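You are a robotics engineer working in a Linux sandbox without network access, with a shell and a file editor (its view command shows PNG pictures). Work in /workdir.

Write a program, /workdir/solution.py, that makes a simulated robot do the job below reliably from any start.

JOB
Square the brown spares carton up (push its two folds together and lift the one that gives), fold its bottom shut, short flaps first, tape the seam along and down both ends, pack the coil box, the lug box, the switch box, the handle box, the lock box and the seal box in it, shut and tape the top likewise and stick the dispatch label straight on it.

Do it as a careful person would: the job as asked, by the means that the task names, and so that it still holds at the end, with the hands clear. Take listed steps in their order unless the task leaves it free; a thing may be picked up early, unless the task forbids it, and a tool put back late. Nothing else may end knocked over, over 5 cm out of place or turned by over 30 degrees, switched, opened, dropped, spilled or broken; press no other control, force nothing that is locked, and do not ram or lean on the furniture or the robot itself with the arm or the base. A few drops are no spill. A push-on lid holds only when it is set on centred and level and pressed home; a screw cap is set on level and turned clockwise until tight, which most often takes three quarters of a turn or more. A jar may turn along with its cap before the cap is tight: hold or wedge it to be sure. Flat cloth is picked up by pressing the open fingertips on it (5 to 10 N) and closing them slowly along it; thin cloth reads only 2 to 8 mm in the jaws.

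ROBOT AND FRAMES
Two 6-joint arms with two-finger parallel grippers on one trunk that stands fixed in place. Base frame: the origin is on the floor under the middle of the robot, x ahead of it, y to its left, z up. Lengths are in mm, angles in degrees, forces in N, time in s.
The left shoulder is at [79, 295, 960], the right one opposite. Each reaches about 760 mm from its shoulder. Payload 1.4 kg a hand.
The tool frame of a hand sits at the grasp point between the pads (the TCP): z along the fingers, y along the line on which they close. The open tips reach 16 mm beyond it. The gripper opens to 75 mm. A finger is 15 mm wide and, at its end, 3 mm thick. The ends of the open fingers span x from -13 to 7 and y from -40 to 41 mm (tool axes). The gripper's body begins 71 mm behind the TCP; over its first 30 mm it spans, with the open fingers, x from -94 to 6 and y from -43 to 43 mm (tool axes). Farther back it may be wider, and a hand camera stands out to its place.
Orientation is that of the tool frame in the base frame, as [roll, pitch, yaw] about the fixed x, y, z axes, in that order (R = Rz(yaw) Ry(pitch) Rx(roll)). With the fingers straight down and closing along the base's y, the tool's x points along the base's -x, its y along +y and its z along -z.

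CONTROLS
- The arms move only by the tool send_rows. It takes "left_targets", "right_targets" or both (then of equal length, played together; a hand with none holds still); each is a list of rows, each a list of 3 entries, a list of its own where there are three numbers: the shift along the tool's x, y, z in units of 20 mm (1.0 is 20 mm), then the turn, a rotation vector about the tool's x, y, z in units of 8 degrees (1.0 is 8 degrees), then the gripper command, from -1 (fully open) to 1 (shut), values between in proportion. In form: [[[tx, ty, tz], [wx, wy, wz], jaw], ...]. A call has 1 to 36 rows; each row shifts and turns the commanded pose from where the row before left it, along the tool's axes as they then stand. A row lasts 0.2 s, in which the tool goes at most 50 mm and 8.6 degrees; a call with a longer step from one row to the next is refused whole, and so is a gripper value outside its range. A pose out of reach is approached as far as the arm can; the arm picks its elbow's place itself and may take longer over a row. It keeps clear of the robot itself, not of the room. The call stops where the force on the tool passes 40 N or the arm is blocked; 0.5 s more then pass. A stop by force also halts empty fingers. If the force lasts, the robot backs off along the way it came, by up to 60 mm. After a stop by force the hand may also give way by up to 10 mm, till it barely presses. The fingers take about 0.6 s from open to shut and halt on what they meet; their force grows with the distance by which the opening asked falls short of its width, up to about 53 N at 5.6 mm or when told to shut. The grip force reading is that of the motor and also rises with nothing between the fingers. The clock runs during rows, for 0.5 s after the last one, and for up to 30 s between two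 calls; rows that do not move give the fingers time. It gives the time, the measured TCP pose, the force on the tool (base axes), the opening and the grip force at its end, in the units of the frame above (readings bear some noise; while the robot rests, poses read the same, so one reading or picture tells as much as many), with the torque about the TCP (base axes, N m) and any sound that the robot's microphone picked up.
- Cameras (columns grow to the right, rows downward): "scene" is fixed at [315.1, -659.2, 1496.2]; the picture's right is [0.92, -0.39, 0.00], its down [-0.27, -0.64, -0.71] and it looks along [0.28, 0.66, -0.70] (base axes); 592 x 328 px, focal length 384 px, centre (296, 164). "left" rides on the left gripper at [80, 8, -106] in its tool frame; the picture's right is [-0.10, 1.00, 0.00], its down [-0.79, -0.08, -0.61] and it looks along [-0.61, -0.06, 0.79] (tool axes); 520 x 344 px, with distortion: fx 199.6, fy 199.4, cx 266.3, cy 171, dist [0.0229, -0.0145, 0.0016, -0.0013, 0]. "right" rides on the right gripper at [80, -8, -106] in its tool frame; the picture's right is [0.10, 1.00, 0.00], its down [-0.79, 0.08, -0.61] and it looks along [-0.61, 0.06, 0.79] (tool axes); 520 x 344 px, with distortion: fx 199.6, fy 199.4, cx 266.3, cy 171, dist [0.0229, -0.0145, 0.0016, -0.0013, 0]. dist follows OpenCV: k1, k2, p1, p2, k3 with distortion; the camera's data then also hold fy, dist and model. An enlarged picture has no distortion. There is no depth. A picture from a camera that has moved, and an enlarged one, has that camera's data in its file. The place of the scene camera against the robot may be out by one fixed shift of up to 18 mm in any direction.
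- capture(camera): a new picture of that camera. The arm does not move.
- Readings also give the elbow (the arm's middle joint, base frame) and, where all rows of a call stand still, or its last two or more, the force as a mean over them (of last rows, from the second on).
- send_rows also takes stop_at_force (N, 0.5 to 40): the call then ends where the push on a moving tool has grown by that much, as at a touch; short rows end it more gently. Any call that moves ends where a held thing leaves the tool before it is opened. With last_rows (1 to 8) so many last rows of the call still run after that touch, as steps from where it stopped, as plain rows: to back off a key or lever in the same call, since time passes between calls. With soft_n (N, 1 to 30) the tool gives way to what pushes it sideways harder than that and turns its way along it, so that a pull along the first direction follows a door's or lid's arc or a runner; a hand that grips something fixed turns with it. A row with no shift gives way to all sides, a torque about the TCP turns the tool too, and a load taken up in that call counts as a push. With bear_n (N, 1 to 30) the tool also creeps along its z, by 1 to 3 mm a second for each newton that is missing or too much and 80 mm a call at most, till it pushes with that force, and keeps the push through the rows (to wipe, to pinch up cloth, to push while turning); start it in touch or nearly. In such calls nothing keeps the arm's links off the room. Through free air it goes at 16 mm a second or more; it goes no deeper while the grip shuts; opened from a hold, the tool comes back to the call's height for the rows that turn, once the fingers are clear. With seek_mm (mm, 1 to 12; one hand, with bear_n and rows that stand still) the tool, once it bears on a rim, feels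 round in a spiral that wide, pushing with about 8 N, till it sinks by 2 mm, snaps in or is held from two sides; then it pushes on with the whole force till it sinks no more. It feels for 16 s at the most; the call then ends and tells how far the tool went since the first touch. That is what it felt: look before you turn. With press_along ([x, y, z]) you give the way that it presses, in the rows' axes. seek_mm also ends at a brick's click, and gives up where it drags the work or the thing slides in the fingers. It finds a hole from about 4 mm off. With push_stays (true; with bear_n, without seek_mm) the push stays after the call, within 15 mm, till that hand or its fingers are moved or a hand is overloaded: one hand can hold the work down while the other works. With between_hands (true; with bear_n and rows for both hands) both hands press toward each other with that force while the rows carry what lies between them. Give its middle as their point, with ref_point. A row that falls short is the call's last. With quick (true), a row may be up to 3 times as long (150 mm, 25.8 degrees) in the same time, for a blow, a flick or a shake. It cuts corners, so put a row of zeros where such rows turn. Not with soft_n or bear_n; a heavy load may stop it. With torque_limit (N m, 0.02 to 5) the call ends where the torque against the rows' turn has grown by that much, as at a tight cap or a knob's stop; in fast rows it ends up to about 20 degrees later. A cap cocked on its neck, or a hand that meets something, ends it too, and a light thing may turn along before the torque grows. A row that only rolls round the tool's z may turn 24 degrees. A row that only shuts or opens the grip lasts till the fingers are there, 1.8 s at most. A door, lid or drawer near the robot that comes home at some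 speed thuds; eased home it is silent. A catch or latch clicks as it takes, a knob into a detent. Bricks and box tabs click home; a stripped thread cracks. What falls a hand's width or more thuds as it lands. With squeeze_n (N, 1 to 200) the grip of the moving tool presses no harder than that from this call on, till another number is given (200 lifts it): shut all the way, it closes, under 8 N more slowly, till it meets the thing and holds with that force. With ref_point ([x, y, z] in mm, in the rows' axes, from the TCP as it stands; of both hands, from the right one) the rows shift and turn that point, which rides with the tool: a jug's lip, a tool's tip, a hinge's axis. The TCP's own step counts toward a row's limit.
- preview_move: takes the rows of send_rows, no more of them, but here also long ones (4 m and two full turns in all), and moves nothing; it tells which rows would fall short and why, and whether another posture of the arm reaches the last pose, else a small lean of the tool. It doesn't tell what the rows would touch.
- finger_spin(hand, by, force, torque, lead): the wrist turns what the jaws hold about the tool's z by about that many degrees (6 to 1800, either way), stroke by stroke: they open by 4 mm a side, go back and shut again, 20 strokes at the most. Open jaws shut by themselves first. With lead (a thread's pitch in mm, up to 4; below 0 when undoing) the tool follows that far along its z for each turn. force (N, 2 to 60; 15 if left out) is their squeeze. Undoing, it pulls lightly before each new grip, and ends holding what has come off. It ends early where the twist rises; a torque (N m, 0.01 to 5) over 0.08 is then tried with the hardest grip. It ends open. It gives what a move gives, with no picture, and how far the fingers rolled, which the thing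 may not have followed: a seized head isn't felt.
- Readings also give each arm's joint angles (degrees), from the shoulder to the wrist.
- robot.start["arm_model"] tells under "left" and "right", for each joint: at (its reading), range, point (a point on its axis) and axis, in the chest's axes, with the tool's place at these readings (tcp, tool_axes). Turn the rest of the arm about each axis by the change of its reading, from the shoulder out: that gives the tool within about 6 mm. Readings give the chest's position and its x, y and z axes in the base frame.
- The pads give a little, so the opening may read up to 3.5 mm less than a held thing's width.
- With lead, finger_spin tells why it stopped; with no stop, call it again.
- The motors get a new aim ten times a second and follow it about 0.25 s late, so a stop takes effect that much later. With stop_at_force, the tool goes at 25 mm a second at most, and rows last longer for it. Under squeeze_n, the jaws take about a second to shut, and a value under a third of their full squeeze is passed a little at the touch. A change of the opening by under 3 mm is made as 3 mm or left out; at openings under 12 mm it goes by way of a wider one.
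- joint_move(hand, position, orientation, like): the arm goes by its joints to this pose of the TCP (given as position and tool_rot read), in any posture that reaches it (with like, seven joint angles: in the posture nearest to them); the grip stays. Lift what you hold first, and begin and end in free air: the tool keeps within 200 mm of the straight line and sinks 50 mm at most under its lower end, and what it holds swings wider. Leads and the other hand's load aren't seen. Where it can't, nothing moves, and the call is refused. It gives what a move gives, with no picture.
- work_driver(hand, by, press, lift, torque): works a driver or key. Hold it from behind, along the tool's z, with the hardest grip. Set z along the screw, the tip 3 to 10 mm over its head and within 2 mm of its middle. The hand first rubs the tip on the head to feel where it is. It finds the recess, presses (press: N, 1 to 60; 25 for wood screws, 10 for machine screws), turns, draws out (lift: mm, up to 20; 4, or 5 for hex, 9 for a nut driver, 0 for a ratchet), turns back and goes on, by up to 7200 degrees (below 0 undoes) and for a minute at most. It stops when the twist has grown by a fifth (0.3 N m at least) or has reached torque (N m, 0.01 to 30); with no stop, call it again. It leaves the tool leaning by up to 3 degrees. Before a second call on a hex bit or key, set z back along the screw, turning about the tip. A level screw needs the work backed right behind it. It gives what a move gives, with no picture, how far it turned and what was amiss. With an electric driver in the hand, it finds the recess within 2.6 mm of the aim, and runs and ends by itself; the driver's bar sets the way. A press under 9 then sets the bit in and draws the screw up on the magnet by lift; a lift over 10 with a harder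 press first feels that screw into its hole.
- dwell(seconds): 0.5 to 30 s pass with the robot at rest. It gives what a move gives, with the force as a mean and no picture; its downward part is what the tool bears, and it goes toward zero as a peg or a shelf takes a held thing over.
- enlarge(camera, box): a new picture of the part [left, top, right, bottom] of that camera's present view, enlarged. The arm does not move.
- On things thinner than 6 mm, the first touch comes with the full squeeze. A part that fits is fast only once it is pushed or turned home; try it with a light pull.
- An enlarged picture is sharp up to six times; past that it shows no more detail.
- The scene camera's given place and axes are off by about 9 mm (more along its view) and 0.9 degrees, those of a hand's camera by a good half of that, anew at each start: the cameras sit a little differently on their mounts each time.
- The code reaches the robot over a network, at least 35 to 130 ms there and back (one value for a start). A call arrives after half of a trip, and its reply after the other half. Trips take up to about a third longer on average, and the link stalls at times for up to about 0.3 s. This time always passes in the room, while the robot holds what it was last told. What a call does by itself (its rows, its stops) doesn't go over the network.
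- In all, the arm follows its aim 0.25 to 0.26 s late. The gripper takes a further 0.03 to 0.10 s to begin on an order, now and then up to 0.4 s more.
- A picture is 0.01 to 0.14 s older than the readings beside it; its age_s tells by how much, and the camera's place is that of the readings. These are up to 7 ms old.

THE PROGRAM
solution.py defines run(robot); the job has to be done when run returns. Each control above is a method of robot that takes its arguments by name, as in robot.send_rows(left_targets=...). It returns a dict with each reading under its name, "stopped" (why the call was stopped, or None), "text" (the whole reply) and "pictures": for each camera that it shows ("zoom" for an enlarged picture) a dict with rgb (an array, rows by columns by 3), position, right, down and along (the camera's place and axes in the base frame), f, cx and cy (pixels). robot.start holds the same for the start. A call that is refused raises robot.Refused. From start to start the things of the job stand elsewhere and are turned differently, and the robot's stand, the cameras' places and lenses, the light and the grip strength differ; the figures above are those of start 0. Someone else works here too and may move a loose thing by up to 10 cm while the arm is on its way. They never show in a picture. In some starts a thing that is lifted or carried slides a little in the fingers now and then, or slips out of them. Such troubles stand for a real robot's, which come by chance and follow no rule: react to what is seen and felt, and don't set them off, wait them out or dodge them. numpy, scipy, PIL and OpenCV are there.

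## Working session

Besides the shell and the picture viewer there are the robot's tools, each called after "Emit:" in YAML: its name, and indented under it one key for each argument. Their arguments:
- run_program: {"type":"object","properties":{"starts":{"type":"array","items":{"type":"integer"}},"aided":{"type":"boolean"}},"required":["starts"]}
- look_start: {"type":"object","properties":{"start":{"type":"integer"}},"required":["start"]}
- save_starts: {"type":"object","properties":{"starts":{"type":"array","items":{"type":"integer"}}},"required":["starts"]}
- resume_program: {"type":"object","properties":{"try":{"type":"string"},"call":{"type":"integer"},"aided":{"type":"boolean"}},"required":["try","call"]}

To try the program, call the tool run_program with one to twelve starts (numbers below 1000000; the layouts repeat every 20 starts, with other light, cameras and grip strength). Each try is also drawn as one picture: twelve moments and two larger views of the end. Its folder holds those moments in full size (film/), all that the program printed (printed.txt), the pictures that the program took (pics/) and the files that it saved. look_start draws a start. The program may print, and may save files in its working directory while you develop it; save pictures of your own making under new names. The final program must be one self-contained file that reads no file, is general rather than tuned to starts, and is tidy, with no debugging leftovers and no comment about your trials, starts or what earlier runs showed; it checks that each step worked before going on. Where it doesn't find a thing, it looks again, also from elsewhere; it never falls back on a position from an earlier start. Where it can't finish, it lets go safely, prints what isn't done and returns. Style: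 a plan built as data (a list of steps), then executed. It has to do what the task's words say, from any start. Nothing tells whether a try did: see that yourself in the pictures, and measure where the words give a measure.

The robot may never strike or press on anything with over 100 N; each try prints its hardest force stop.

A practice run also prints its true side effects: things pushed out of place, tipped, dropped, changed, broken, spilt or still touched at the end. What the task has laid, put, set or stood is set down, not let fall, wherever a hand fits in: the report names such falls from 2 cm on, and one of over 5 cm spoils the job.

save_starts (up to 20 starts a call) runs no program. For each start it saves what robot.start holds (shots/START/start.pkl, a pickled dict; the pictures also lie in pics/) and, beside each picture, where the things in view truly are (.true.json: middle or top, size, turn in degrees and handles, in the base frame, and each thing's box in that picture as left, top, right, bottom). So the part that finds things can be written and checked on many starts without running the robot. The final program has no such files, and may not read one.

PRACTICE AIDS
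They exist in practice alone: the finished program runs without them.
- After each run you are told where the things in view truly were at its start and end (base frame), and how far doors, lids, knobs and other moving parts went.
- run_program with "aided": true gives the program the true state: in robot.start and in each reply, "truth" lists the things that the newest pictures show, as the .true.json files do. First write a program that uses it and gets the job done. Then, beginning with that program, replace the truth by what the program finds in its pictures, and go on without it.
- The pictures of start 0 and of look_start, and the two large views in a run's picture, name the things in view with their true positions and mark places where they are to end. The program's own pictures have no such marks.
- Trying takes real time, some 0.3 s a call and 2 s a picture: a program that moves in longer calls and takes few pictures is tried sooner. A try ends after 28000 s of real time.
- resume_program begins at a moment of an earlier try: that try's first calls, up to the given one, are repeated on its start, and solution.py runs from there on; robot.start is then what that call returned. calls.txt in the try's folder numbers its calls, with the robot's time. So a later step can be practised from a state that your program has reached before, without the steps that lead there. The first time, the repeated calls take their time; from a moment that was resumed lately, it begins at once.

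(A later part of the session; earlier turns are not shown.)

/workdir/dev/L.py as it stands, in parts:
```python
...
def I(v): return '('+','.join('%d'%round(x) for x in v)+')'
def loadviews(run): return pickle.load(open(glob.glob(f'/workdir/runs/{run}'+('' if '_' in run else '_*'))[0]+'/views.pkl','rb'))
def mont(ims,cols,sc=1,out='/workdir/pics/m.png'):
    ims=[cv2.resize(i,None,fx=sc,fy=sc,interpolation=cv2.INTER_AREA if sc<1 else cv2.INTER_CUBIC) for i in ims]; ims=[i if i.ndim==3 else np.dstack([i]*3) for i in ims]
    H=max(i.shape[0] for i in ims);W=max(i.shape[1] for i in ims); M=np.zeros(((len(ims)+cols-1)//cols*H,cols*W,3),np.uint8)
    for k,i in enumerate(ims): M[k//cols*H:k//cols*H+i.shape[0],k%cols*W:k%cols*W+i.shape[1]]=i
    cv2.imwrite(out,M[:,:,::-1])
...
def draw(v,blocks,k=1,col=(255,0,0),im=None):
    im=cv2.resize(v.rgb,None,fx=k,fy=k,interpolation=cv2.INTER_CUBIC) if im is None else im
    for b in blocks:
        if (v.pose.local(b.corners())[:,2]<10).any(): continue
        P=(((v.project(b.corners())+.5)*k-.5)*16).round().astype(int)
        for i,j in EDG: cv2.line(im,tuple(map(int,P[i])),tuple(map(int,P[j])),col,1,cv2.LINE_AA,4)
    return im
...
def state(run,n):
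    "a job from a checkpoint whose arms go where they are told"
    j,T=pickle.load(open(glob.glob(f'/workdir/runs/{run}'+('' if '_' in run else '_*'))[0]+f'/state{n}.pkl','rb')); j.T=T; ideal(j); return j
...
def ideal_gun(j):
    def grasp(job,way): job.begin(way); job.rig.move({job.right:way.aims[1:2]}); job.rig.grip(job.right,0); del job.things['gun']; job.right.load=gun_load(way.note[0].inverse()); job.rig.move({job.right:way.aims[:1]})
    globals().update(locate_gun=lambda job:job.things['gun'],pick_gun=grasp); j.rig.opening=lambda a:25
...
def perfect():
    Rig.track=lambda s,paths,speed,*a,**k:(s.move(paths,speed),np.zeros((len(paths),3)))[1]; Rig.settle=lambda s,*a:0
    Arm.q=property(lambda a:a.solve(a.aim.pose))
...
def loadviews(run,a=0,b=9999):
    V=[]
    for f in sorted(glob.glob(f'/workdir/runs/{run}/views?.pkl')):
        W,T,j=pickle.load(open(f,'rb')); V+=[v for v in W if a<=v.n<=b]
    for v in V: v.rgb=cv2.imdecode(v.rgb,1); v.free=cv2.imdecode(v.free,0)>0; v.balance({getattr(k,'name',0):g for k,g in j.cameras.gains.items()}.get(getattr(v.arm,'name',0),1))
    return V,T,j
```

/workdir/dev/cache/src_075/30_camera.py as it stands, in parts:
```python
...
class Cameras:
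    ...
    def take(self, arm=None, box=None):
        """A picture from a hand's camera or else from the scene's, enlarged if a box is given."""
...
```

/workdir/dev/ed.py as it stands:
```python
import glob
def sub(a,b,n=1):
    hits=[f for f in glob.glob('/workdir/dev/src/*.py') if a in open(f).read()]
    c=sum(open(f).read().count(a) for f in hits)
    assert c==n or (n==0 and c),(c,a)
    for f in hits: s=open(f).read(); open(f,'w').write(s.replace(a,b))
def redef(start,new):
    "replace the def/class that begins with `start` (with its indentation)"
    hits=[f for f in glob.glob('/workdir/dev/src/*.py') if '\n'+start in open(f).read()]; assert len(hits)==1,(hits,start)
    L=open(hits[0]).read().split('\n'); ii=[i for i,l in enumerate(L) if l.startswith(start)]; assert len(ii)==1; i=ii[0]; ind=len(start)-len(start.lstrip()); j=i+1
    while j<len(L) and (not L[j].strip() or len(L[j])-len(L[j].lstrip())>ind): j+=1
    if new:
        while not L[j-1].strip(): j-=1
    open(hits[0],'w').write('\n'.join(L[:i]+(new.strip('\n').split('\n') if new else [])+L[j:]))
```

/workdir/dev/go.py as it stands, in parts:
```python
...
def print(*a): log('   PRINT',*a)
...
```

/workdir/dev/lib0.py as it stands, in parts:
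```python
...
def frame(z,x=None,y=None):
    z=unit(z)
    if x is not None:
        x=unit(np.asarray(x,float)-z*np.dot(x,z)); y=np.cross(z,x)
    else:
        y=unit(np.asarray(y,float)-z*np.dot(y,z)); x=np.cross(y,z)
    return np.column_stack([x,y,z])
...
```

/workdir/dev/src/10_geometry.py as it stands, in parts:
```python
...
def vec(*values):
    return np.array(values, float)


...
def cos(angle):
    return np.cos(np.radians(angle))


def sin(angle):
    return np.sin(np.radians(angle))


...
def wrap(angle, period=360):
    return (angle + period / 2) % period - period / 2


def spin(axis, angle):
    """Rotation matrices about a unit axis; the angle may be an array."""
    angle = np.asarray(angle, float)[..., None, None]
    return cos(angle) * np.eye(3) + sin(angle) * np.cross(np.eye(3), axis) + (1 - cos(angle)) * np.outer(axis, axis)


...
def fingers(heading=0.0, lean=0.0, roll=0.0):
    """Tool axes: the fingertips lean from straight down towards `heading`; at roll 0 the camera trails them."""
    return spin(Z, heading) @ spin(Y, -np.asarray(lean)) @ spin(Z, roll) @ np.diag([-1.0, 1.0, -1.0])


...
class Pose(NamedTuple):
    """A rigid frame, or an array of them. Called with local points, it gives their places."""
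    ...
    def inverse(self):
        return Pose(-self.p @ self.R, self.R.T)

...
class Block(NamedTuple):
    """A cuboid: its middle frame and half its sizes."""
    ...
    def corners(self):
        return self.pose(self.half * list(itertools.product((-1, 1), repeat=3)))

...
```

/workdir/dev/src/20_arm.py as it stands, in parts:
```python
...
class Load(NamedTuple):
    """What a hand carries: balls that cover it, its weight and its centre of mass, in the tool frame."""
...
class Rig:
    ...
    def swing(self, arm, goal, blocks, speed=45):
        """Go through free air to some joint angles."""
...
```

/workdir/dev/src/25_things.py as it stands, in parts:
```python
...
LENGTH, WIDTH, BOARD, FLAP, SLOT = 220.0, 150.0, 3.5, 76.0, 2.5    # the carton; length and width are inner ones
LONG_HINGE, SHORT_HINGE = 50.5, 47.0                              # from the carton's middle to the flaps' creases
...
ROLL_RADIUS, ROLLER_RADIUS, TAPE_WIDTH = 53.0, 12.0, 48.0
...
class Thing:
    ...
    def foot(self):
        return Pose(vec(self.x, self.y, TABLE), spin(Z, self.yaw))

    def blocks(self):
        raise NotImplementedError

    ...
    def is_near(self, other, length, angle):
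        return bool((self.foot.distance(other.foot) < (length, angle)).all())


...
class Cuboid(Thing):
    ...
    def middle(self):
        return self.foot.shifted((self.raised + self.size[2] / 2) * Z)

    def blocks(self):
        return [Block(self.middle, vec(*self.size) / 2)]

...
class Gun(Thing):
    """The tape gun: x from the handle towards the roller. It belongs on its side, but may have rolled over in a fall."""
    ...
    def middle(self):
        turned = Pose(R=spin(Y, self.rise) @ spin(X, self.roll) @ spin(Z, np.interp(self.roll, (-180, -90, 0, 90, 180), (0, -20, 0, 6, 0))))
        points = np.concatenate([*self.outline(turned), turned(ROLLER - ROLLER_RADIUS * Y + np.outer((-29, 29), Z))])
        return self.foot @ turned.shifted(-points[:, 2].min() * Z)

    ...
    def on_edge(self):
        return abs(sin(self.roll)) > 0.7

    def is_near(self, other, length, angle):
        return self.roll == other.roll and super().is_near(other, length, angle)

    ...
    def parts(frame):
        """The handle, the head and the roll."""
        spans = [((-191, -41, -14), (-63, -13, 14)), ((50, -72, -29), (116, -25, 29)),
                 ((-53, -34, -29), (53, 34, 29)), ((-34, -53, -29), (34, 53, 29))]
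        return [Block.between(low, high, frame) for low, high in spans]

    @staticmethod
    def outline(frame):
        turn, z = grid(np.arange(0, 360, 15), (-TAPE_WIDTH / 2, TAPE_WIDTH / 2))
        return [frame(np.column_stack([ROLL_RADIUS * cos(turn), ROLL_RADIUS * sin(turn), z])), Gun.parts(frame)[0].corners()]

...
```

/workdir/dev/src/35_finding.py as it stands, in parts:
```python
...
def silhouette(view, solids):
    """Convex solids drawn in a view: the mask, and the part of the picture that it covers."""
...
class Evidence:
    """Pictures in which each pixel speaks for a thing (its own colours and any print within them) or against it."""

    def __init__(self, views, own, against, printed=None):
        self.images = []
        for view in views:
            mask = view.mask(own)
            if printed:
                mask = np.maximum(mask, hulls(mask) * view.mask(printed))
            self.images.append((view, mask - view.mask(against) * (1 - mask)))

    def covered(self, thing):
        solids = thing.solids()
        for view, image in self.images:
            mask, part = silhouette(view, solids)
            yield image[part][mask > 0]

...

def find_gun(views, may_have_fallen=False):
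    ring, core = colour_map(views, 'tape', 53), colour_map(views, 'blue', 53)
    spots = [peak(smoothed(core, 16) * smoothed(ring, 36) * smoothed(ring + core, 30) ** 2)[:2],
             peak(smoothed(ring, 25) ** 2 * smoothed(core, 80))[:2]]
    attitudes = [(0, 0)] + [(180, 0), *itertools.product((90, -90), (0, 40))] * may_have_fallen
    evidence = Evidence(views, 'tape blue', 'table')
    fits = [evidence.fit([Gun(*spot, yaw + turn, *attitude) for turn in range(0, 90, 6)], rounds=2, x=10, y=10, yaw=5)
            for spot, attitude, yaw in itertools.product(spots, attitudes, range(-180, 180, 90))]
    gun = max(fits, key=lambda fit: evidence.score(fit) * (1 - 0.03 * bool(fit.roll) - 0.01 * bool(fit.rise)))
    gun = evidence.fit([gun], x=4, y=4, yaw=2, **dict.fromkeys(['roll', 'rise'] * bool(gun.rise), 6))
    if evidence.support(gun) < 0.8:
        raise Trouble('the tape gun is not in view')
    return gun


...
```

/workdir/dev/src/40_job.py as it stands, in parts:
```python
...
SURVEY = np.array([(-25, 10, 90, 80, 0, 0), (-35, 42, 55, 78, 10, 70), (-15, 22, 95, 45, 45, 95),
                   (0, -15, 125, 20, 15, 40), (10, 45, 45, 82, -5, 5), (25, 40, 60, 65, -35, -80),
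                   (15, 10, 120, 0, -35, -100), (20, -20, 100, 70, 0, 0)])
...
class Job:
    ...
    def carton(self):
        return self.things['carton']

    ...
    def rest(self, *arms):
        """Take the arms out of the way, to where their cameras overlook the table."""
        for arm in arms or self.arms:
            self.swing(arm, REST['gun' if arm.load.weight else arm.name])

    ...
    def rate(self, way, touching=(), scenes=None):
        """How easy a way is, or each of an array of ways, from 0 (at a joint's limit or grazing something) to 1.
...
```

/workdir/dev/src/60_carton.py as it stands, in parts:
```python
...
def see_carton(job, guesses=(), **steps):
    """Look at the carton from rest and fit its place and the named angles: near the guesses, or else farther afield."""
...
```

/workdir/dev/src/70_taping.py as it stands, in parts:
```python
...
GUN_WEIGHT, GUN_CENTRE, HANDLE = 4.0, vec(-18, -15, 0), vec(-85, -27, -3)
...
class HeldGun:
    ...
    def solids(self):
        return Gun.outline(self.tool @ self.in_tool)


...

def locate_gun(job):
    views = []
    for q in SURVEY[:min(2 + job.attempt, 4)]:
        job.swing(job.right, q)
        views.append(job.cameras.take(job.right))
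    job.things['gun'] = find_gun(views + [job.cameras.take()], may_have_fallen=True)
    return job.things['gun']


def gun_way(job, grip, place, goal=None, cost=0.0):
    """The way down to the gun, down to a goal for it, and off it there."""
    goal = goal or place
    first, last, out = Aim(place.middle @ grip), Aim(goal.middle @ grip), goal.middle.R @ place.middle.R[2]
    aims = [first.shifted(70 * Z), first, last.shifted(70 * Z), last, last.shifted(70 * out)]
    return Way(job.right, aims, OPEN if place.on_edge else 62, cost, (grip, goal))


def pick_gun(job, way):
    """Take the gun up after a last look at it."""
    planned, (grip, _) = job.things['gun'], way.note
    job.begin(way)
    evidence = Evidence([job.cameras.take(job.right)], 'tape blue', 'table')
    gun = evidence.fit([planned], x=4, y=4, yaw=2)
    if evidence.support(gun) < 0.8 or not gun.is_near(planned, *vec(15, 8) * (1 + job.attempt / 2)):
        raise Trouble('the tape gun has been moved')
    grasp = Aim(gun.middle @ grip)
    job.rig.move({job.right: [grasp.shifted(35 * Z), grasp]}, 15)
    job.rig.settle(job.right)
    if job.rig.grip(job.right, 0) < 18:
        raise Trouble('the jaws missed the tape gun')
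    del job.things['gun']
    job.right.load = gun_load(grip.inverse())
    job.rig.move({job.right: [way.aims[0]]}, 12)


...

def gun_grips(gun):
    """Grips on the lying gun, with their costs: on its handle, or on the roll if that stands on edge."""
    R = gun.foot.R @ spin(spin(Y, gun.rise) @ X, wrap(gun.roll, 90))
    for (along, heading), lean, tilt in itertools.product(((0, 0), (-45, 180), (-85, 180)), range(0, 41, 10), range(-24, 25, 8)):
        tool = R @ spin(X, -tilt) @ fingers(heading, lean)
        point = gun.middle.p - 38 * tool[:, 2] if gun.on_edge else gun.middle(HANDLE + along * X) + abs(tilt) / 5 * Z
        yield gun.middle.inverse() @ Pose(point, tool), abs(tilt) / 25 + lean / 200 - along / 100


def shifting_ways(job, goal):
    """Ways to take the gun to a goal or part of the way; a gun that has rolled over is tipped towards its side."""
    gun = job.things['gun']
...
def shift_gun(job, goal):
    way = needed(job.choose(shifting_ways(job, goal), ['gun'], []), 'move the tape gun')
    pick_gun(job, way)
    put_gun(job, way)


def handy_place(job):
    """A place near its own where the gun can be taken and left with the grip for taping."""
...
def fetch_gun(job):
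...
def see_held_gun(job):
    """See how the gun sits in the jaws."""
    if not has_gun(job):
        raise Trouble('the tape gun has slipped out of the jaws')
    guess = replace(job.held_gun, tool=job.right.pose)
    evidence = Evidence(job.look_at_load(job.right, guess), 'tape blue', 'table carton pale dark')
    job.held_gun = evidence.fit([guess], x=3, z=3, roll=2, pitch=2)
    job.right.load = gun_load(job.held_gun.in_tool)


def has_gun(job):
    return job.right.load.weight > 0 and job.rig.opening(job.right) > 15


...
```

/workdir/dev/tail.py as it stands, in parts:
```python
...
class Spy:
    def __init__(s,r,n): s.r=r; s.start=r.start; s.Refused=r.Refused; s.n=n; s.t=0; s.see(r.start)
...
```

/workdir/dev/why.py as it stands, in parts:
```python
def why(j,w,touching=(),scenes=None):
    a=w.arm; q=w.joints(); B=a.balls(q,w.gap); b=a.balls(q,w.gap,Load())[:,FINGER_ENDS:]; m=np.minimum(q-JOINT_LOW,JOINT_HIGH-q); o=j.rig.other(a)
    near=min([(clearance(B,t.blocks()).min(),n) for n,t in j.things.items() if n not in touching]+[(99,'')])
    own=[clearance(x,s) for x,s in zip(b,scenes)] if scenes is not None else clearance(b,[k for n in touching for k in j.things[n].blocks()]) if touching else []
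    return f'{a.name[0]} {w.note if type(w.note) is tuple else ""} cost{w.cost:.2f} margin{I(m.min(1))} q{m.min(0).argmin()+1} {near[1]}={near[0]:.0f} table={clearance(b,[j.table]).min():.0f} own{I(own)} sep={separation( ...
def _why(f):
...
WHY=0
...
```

View /workdir/pics/m.png

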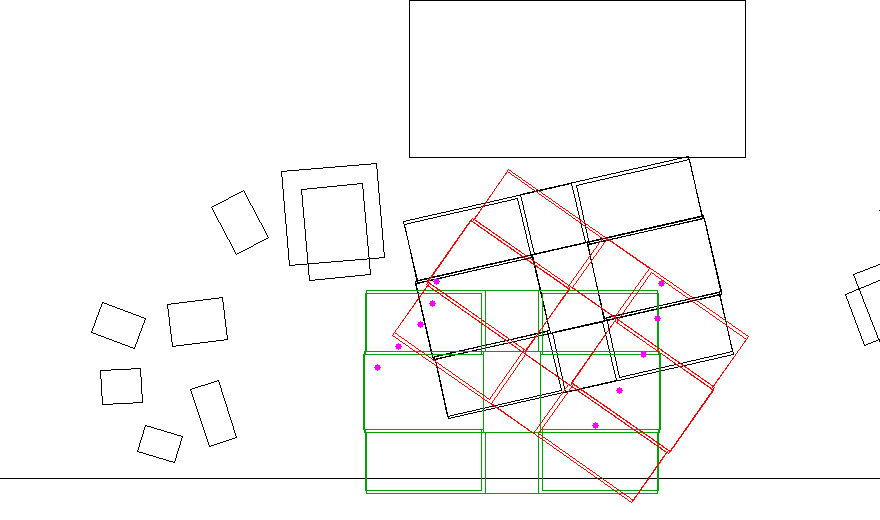

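```bash
cd /workdir/dev; python3 - <<'E'
from ed import *
sub("return abs(sin(self.roll)) > 0.7","return bool(abs(sin(self.roll)) > 0.7)")
E
python3 - <<'E' | cut -c1-350
exec(open('L.py').read())
V,T,j=loadviews('077_start47',313,319); print(T['blue tape gun']); t=time.time()
g=find_gun(V,True); print(g,time.time()-t)
mont([draw(v,g.blocks()) for v in V[:4]],2,.9)
E
```

```text
{'name': 'blue tape gun', 'centre': [666.0, -306.0, 812.0], 'size': [307.0, 125.0, 58.0], 'yaw': 148.0, 'tilt': 90, 'foot_top_z': [717.0, 907.0], 'handles': [[740.0, -352.0, 849.0]]}
Gun(x=np.float64(572.5), y=np.float64(-263.0), yaw=np.float64(-33.0), roll=np.float64(103.5), rise=np.float64(43.75)) 1.98581862449646
```

View /workdir/pics/m.png

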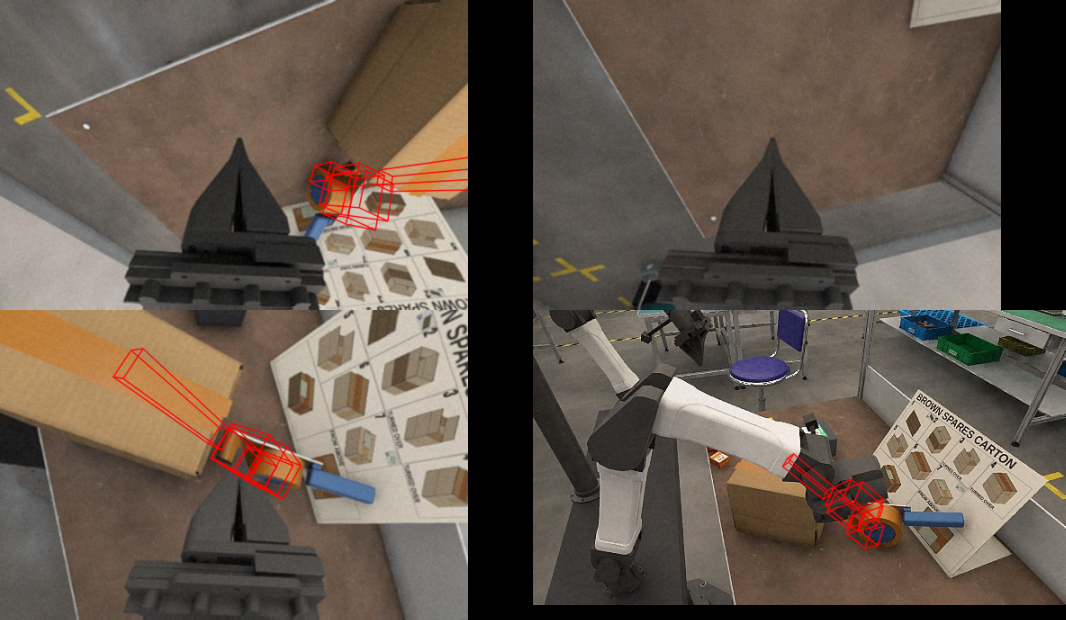

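```bash
cd /workdir/dev; cat > y_.py <<'E'
from ed import *
sub("""    def __init__(self, views, own, against, printed=None):
        self.images = []
        for view in views:
""","""    def __init__(self, views, own, against, printed=None, parts=slice(None)):
        self.images = []
        self.add(views, own, against, printed, parts)

    def add(self, views, own, against, printed=None, parts=slice(None)):
        \"\"\"Take in pictures whose colours go for some of the thing's solids.\"\"\"
        for view in views:
""")
sub("self.images.append((view, mask - view.mask(against) * (1 - mask)))","self.images.append((view, mask - view.mask(against) * (1 - mask), parts))")
sub("""        for view, image in self.images:
            mask, part = silhouette(view, solids)
            yield image[part][mask > 0]""","""        for view, image, parts in self.images:
            mask, window = silhouette(view, solids[parts])
            yield image[window][mask > 0]""")
sub("return [frame(np.column_stack([ROLL_RADIUS * cos(turn), ROLL_RADIUS * sin(turn), z])), Gun.parts(frame)[0].corners()]","return [Gun.parts(frame)[0].corners(), frame(np.column_stack([ROLL_RADIUS * cos(turn), ROLL_RADIUS * sin(turn), z]))]")
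sub("    def outline(frame):\n",'    def outline(frame):\n        """The handle and the roll as solids."""\n')
sub("def find_gun(",'''def gun_evidence(views, carton=None):
    """The handle and the roll's core are blue; the tape that is on a carton already does not count."""
    for view in views if carton else ():
        strip = Block(carton.middle, vec(LENGTH / 2, TAPE_WIDTH / 2, LONG_HINGE) + 8)
        mask, window = silhouette(view, [strip.corners()])
        view.free[window] &= (mask == 0) | (view.mask('blue')[window] > 0)
    evidence = Evidence(views, 'blue', 'table', parts=slice(2))
    evidence.add(views, 'tape', 'table', parts=slice(1, None))
    return evidence


def find_gun(''')
sub("def find_gun(views, may_have_fallen=False):\n",'''def find_gun(views, carton=None):
    """Once there is a carton to tape, the gun may have fallen and come to rest in any attitude."""
    evidence = gun_evidence(views, carton)
''')
sub(" * may_have_fallen\n    evidence = Evidence(views, 'tape blue', 'table')\n"," * bool(carton)\n")
redef("def locate_gun(", '''
def locate_gun(job):
    views = []
    for q in SURVEY[:2 if 'gun' in job.things and not (job.attempt or job.things['gun'].roll) else 4]:
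        job.swing(job.right, q)
        views.append(job.cameras.take(job.right))
    job.things['gun'] = find_gun(views + [job.cameras.take()], job.carton)
    return job.things['gun']
''')
sub("Evidence([job.cameras.take(job.right)], 'tape blue', 'table')","gun_evidence([job.cameras.take(job.right)], job.carton)")
E
python3 y_.py; python3 - <<'E' | cut -c1-350
exec(open('L.py').read())
V,T,j=loadviews('077_start47',333,341); t=time.time()
g=find_gun(V,j.carton); print(g,time.time()-t,j.G(T['blue tape gun']['centre']),g.middle((-37.5,-9.5,0)))
mont([draw(v,g.blocks()) for v in V[1:5]],2,.7)
perfect(); j=state('075_start47',274); j.right.load=Load(); j.things['gun']=g; ideal_gun(j); j.rest()
ws=[gun_way(j,grip,g) for grip,c in gun_grips(g)]
for w in sorted(ws,key=lambda w:-j.rate(w,['gun']))[:4]: print(why(j,w,['gun']))
shift_gun(j,handy_place(j)); print(j.things['gun'])
E
```

```text
Gun(x=np.float64(642.25), y=np.float64(-285.5), yaw=np.float64(-212.25), roll=np.float64(-90.75), rise=np.float64(36.25)) 2.9439399242401123 [ 669.7 -301.9  812. ] [ 670.4 -303.2  812.9]
r (Pose(p=array([  3.2, -35. ,  14.5]), R=array([[ 1. , -0.1, -0.1],
       [ 0. , -0.4,  0.9],
       [-0.1, -0.9, -0.4]])), Gun(x=np.float64(642.25), y=np.float64(-285.5), yaw=np.float64(-212.25), roll=np.float64(-90.75), rise=np.float64(36.25))) cost0.00 margin(34,45,34,45,34) q3 carton=-2 table=101 own(77,29,77,29,77) sep=431
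r (Pose(p=array([  3.2, -35. ,  14.5]), R=array([[ 1. , -0.1, -0.1],
       [ 0. , -0.4,  0.9],
       [-0.1, -0.9, -0.4]])), Gun(x=np.float64(642.25), y=np.float64(-285.5), yaw=np.float64(-212.25), roll=np.float64(-90.75), rise=np.float64(36.25))) cost0.00 margin(34,45,34,45,34) q3 carton=-2 table=101 own(77,29,77,29,77) sep=431
r (Pose(p=array([  2.8, -36.6,   9.8]), R=array([[ 1. , -0.1, -0.1],
       [ 0. , -0.3,  1. ],
       [-0.1, -1. , -0.3]])), Gun(x=np.float64(642.25), y=np.float64(-285.5), yaw=np.float64(-212.25), roll=np.float64(-90.75), rise=np.float64(36.25))) cost0.00 margin(18,34,18,34,18) q3 carton=-2 table=110 own(82,27,82,27,82) sep=426
r (Pose(p=array([  2.8, -36.6,   9.8]), R=array([[ 1. , -0.1, -0.1],
       [ 0. , -0.3,  1. ],
       [-0.1, -1. , -0.3]])), Gun(x=np.float64(642.25), y=np.float64(-285.5), yaw=np.float64(-212.25), roll=np.float64(-90.75), rise=np.float64(36.25))) cost0.00 margin(18,34,18,34,18) q3 carton=-2 table=110 own(82,27,82,27,82) sep=426
   way r (Pose(p=array([-85., -27.,  -3.]), R=array([[ 1. , -0. ,  0.3],
       [-0. , -1. ,  0. ],
       [ 0.3, -0. , -1. ]])), Gun(x=np.float64(504.0), y=np.float64(-524.5), yaw=np.float64(32.5), roll=0, rise=0.0)) cost0.13 margin(17,17,17,17,17) q6 =99 table=48 own() sep=485Traceback (most recent call last):
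  File "<stdin>", line 8, in <module>
  File "src", line 2062, in shift_gun
  File "src", line 1366, in needed
Trouble: there is no way to move the tape gun
```

View /workdir/pics/m.png

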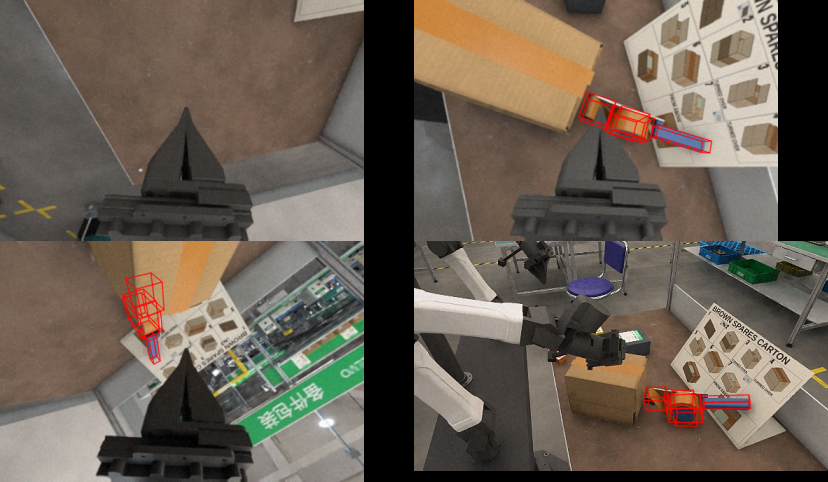

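```bash
cd /workdir/dev; sed -i 's/{w.note if type(w.note) is tuple else ""}/{w.note if type(w.note) is tuple and not isinstance(w.note[0],Pose) else ""}/' why.py; cat > y_.py <<'E'
from ed import *
redef("def gun_grips(", '''
def gun_grips(gun):
    """Grips on the lying gun, with their costs: on its handle, and on the roll if that stands on edge."""
    middle, R = gun.middle, gun.foot.R @ spin(spin(Y, gun.rise) @ X, wrap(gun.roll, 90))
    spots = [(middle(HANDLE + along * X), heading, 0.5 * gun.on_edge - along / 100)
             for along, heading in ((0, 0), (-45, 180), (-85, 180))]
    spots += [(middle.p + height * R[:, 2], heading, height / 40 - 0.9) for height in (36, 44) for heading in (0, 180)] * gun.on_edge
    for (point, heading, cost), lean, tilt in itertools.product(spots, range(0, 49, 8), range(-24, 25, 8)):
        tool = Pose(point + abs(tilt) / 5 * Z * (not gun.on_edge), R @ spin(X, -tilt) @ fingers(heading, lean))
        yield middle.inverse() @ tool, cost + abs(tilt) / 25 + lean / 200
''')
sub("""    if not has_gun(job):
        fetch_gun(job)
""","""    if not has_gun(job):
        fetch_gun(job)
        see_carton(job)
""")
E
python3 y_.py; python3 - <<'E' | cut -c1-200
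exec(open('L.py').read())
perfect(); WHY=0
for g in(Gun(642,-285.5,147.7,-90.75,36),Gun(652,-274,171,-68,45),Gun(652,-274,171,-112,45),Gun(635,-290,140,-90,20),Gun(620,-320,120,-90,0),Gun(620,-320,120,0,0),Gun(620,-320,120,180,0)):
    j=state('075_start47',274); j.right.load=Load(); j.things['gun']=g; ideal_gun(j); j.rest(); t=time.time()
    ws=[gun_way(j,grip,g,cost=c) for grip,c in gun_grips(g)]
    for w in sorted(ws,key=lambda w:-j.rate(w,['gun']))[:1]: print(why(j,w,['gun']))
    out=[]
    try:
        for _ in range(6):
            if j.things['gun'].is_near(handy_place(j),5,5): out.append('ok'); break
            shift_gun(j,handy_place(j)); g=j.things['gun']; g=j.things['gun']=replace(g,roll=90*round(g.roll/90)); out.append(I((g.x,g.y,g.yaw,g.roll))); j.rest()
    except Trouble as e: out.append(e)
    print(*out,round(time.time()-t))
E
```

```text
r  cost1.28 margin(30,42,30,42,30) q3 carton=5 table=112 own(79,21,79,21,79) sep=427
(504,-524,-88,0) (504,-524,32,0) ok 4
r  cost0.20 margin(1,24,1,24,1) q3 carton=-10 table=96 own(74,18,74,18,74) sep=370
there is no way to move the tape gun 2
r  cost0.52 margin(42,51,42,51,42) q3 carton=31 table=97 own(76,16,76,16,76) sep=416
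(504,-524,-88,0) (504,-524,32,0) ok 5
r  cost1.24 margin(18,33,18,33,18) q3 carton=9 table=114 own(74,22,74,22,74) sep=436
(556,-431,76,-90) (504,-524,-58,0) (504,-524,32,0) ok 7
r  cost1.20 margin(26,39,26,39,26) q3 carton=23 table=115 own(56,11,56,11,56) sep=446
(550,-443,68,-90) (504,-524,-28,0) (504,-524,32,0) ok 7
r  cost0.32 margin(-6,-6,-6,-6,-6) q3 carton=50 table=49 own(49,-9,49,-9,49) sep=452
there is no way to move the tape gun 1
r  cost1.53 margin(21,29,21,29,21) q3 card=47 table=55 own(88,19,88,19,88) sep=485
(550,-443,68,180) (504,-524,-58,-90) (504,-524,-28,0) (504,-524,32,0) ok 9
```

```bash
cd /workdir/dev && ls -la . src && wc -l src/*.py && ls /workdir | head -30 && ls /workdir/runs 2>/dev/null | tail -20
```

```text
.:
total 256
drwxr-xr-x 4 agent agent 4096 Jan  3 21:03 .
drwxr-xr-x 7 agent agent 4096 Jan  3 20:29 ..
-rw-r--r-- 1 agent agent 5175 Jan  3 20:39 L.py
-rw-r--r-- 1 agent agent 1370 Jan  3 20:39 b.py
-rw-r--r-- 1 agent agent 2751 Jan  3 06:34 ba0.py
-rw-r--r-- 1 agent agent 3559 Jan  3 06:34 ba1.py
-rw-r--r-- 1 agent agent  623 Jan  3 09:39 body.py
drwxr-xr-x 4 agent agent 4096 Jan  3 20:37 cache
-rw-r--r-- 1 agent agent 1569 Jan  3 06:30 dry.py
-rw-r--r-- 1 agent agent 1483 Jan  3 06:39 dry2.py
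-rw-r--r-- 1 agent agent  851 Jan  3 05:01 e1.py
-rw-r--r-- 1 agent agent 1404 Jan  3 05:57 e10.py
-rw-r--r-- 1 agent agent 1473 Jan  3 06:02 e11.py
-rw-r--r-- 1 agent agent 1684 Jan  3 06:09 e12.py
-rw-r--r-- 1 agent agent 1259 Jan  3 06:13 e13.py
-rw-r--r-- 1 agent agent 1569 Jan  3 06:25 e14.py
-rw-r--r-- 1 agent agent 1522 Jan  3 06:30 e15.py
-rw-r--r-- 1 agent agent  836 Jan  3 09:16 e16.py
-rw-r--r-- 1 agent agent 1418 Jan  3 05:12 e2.py
-rw-r--r-- 1 agent agent  932 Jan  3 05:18 e3.py
-rw-r--r-- 1 agent agent  905 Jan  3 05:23 e4.py
-rw-r--r-- 1 agent agent 1695 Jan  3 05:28 e5.py
-rw-r--r-- 1 agent agent  969 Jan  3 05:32 e6.py
-rw-r--r-- 1 agent agent 1698 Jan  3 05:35 e7.py
-rw-r--r-- 1 agent agent 1293 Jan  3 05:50 e8.py
-rw-r--r-- 1 agent agent 1641 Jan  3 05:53 e9.py
-rw-r--r-- 1 agent agent  886 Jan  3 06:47 ed.py
-rw-r--r-- 1 agent agent  606 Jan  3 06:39 f1.py
-rw-r--r-- 1 agent agent 1582 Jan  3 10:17 feas.py
-rw-r--r-- 1 agent agent 1473 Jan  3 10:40 fmap.py
-rw-r--r-- 1 agent agent  728 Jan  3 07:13 g1.py
-rw-r--r-- 1 agent agent  689 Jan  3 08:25 g2.py
-rw-r--r-- 1 agent agent 1247 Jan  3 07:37 g3.py
-rw-r--r-- 1 agent agent  922 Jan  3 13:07 gdry.py
-rw-r--r-- 1 agent agent 1015 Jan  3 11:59 go.py
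-rw-r--r-- 1 agent agent  774 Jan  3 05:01 kin.py
-rw-r--r-- 1 agent agent 2934 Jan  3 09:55 lay.py
-rwxr-xr-x 1 agent agent  178 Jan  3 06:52 lg
-rw-r--r-- 1 agent agent 9400 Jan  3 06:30 lib0.py
-rwxr-xr-x 1 agent agent  851 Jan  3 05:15 mk.sh
-rw-r--r-- 1 agent agent  830 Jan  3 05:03 mont.py
-rw-r--r-- 1 agent agent  117 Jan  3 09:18 mv.py
-rw-r--r-- 1 agent agent 1279 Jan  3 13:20 o1
-rw-r--r-- 1 agent agent  931 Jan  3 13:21 o2
-rw-r--r-- 1 agent agent 1834 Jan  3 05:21 ortho0.py
-rw-r--r-- 1 agent agent 1773 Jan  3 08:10 p1.py
-rw-r--r-- 1 agent agent 1045 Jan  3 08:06 p2.py
-rw-r--r-- 1 agent agent  698 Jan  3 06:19 s1.py
-rwxr-xr-x 1 agent agent  485 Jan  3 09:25 sm
drwxr-xr-x 2 agent agent 4096 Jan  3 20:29 src
-rw-r--r-- 1 agent agent  622 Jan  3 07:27 t1.py
-rw-r--r-- 1 agent agent 2108 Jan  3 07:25 t2.py
-rw-r--r-- 1 agent agent  777 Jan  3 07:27 t3.py
-rw-r--r-- 1 agent agent  849 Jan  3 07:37 t4.py
-rw-r--r-- 1 agent agent  196 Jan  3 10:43 t_.py
-rw-r--r-- 1 agent agent 5365 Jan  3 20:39 tail.py
-rw-r--r-- 1 agent agent 1324 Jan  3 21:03 why.py
-rw-r--r-- 1 agent agent  964 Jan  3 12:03 x_.py
-rw-r--r-- 1 agent agent  986 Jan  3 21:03 y_.py
-rw-r--r-- 1 agent agent  680 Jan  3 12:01 z_.py

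src:
total 160
drwxr-xr-x 2 agent agent  4096 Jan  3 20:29 .
drwxr-xr-x 4 agent agent  4096 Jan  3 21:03 ..
-rw-r--r-- 1 agent agent  4364 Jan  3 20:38 10_geometry.py
-rw-r--r-- 1 agent agent 17103 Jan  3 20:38 20_arm.py
-rw-r--r-- 1 agent agent  8567 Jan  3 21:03 25_things.py
-rw-r--r-- 1 agent agent  8032 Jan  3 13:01 30_camera.py
-rw-r--r-- 1 agent agent  8673 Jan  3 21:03 35_finding.py
-rw-r--r-- 1 agent agent  8452 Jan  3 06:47 37_calibration.py
-rw-r--r-- 1 agent agent 11087 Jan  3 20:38 40_job.py
-rw-r--r-- 1 agent agent  9126 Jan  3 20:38 50_boxes.py
-rw-r--r-- 1 agent agent 18200 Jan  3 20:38 60_carton.py
-rw-r--r-- 1 agent agent 12402 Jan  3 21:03 70_taping.py
-rw-r--r-- 1 agent agent  3823 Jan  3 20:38 75_packing.py
-rw-r--r-- 1 agent agent  6295 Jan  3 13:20 80_label.py
-rw-r--r-- 1 agent agent  4805 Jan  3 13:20 90_plan.py
   146 src/10_geometry.py
   348 src/20_arm.py
   204 src/25_things.py
   149 src/30_camera.py
   183 src/35_finding.py
   144 src/37_calibration.py
   233 src/40_job.py
   202 src/50_boxes.py
   349 src/60_carton.py
   276 src/70_taping.py
    80 src/75_packing.py
   140 src/80_label.py
   117 src/90_plan.py
  2571 total
dev
log.pkl
pics
runs
shots
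solution.py
start0
072_start29
072_start30
072_start32
072_start34
072_start35
074_start23
075_start32
075_start34
075_start36
075_start37
075_start38
075_start39
075_start40
075_start41
075_start45
075_start47
075_start48
075_start49
076_start39
077_start47
```

```bash
cd /workdir/dev && cat feas.py && cat b.py && cat sm
```

```text
from lay import *
import traceback
L.WHY=0; E={}; perfect()
def rec(f):
    def g(j,ways,touching=(),scenes=None):
        r=f(j,ways,touching,scenes)
        if r is not None:
            ws=[r] if isinstance(r,Way) else r; e=min(j.rate(w,touching,scenes) for w in ws)
            if len(ws)==2: e=min(e,apart(*[w.arm.balls(w.joints(),w.gap) for w in ws]))
            E[j.k]=min(E.get(j.k,1),e)
        return r
    return g
Job.choose=rec(Job.choose); Job.choose_pair=rec(Job.choose_pair)
MOVES=[]
_mb=L.move_box
def mb(j,n): MOVES.append(n[:2]); _mb(j,n)
L.move_box=mb
def whole(j,a=1,b=len(PLAN),skip=()):
    E.clear(); MOVES.clear(); t=time.time(); L.find_feeder=lambda *a:(j.things['feeder'],j.things['label']); j.look=lambda *a,**k:[]; msg=''
    try:
        for k in range(a,b):
            if k in skip: continue
            if PLAN[k].act is lay_label:
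                j.k=k; j.begin(needed(j.choose(laying_ways(j), ['carton'], []), 'bring label')); lay_label(j)
            else: dry(j,k,k+1)
            if k==2: dry(j,2,3)
            if k==1 and boxes_in_the_way(j): dry(j,1,2); msg+='again '+str(boxes_in_the_way(j))
    except Trouble as e: msg+='FAIL %d %s %s'%(j.k,e,[f.name for f in traceback.extract_tb(e.__traceback__)][2:])
    return ' '.join('%d:%.2f'%(k,e) for k,e in E.items() if e<.3)+' '+','.join(MOVES)+' '+msg+' %ds'%(time.time()-t)
if __name__=='__main__':
    for s in (map(int,sys.argv[1:]) if sys.argv[1:] else range(20)):
        j=mkjob(s); print(s,*[n[:2]+I((c.x,c.y)) for n,c in j.stations.items() if c!=STATIONS[n][0]],whole(j),flush=True)
"b.py EXP [RUN:CALL[:STOP[:FROM]]]... : build a dev solution.py"
import sys,glob,base64,zlib
extra=''.join(a+'\n' for a in sys.argv if '=' in a); sys.argv=[a for a in sys.argv if '=' not in a]
src=''.join(open(f).read() for f in sorted(glob.glob('/workdir/dev/src/*.py')))
if sys.argv[1]=='final': out=src.rstrip()+'\n'
else:
    res={}
    import re
    for spec in sys.argv[2:]:   # RUN:CALL[:STOP[:FROM]]
        run,n,*more=spec.split(':'); d='/workdir/runs/'+run
        t=float(re.search(rf'CHECKPOINT {n} .*t (\S+)',open(d+'/log.txt').read())[1])
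        res[t]=(int(n),base64.b64encode(zlib.compress(open(f'{d}/state{n}.pkl','rb').read())),*map(int,more))
    out="__name__='L';"+src+f'RESUME={res!r}\n'+open('/workdir/dev/tail.py').read()+open('/workdir/dev/why.py').read()+open(f'/workdir/dev/{sys.argv[1]}.py').read()+extra
compile(out,'s','exec'); open('/workdir/solution.py','w').write(out)
import subprocess
r=subprocess.run([sys.executable,'-c','''
import runpy,pickle,os
os.chdir('/tmp')
class R:
    start=pickle.load(open('/workdir/shots/0/start.pkl','rb')); Refused=KeyError
    def __getattr__(s,k):
        def f(**kw): print('smoke ok',k,flush=True); os._exit(0)
        return f
runpy.run_path('/workdir/solution.py')['run'](R()); print(open('log.txt').read()[-600:])
'''],capture_output=True,text=True); print((r.stdout+r.stderr)[-700:].strip())
#!/bin/bash
# only the unusual lines of a run's logs
n=$(ls /workdir/runs | tail -1 | cut -c1-3); for r in ${@:-$n}; do for d in /workdir/runs/${r}*; do echo "# $(basename $d)"; awk '/^==/{h=$0; if($0~/AGAIN/){print h; h=""}; next} /EXC|NOT OK|NO WAY|FAILED|FINISHED|Error|MOVED|off|File|!!/{ if($0~/!!/ && $0~/^[^{]*\{.heard.: .(snap|rip|, )*.\}$/) next; if(h!="")print h; h=""; if($0~/NOT OK/)print s; print} /seen/{s=$0}' $d/log.txt | cut -c1-${W:-190} | tail -${N:-25}; done; done
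```

```bash
cd /workdir/dev && export OMP_NUM_THREADS=1; (timeout 560 python3 feas.py 6 9 4 12 1 2 > o1 2>&1 &) ; timeout 560 python3 feas.py 10 17 14 15 5 18 > o2 2>&1; sleep 5; cat o1 o2
```

```text
Traceback (most recent call last):
  File "/workdir/dev/feas.py", line 3, in <module>
    L.WHY=0; E={}; perfect()
                   ^^^^^^^
NameError: name 'perfect' is not defined
Traceback (most recent call last):
  File "/workdir/dev/feas.py", line 3, in <module>
    L.WHY=0; E={}; perfect()
                   ^^^^^^^
NameError: name 'perfect' is not defined
```

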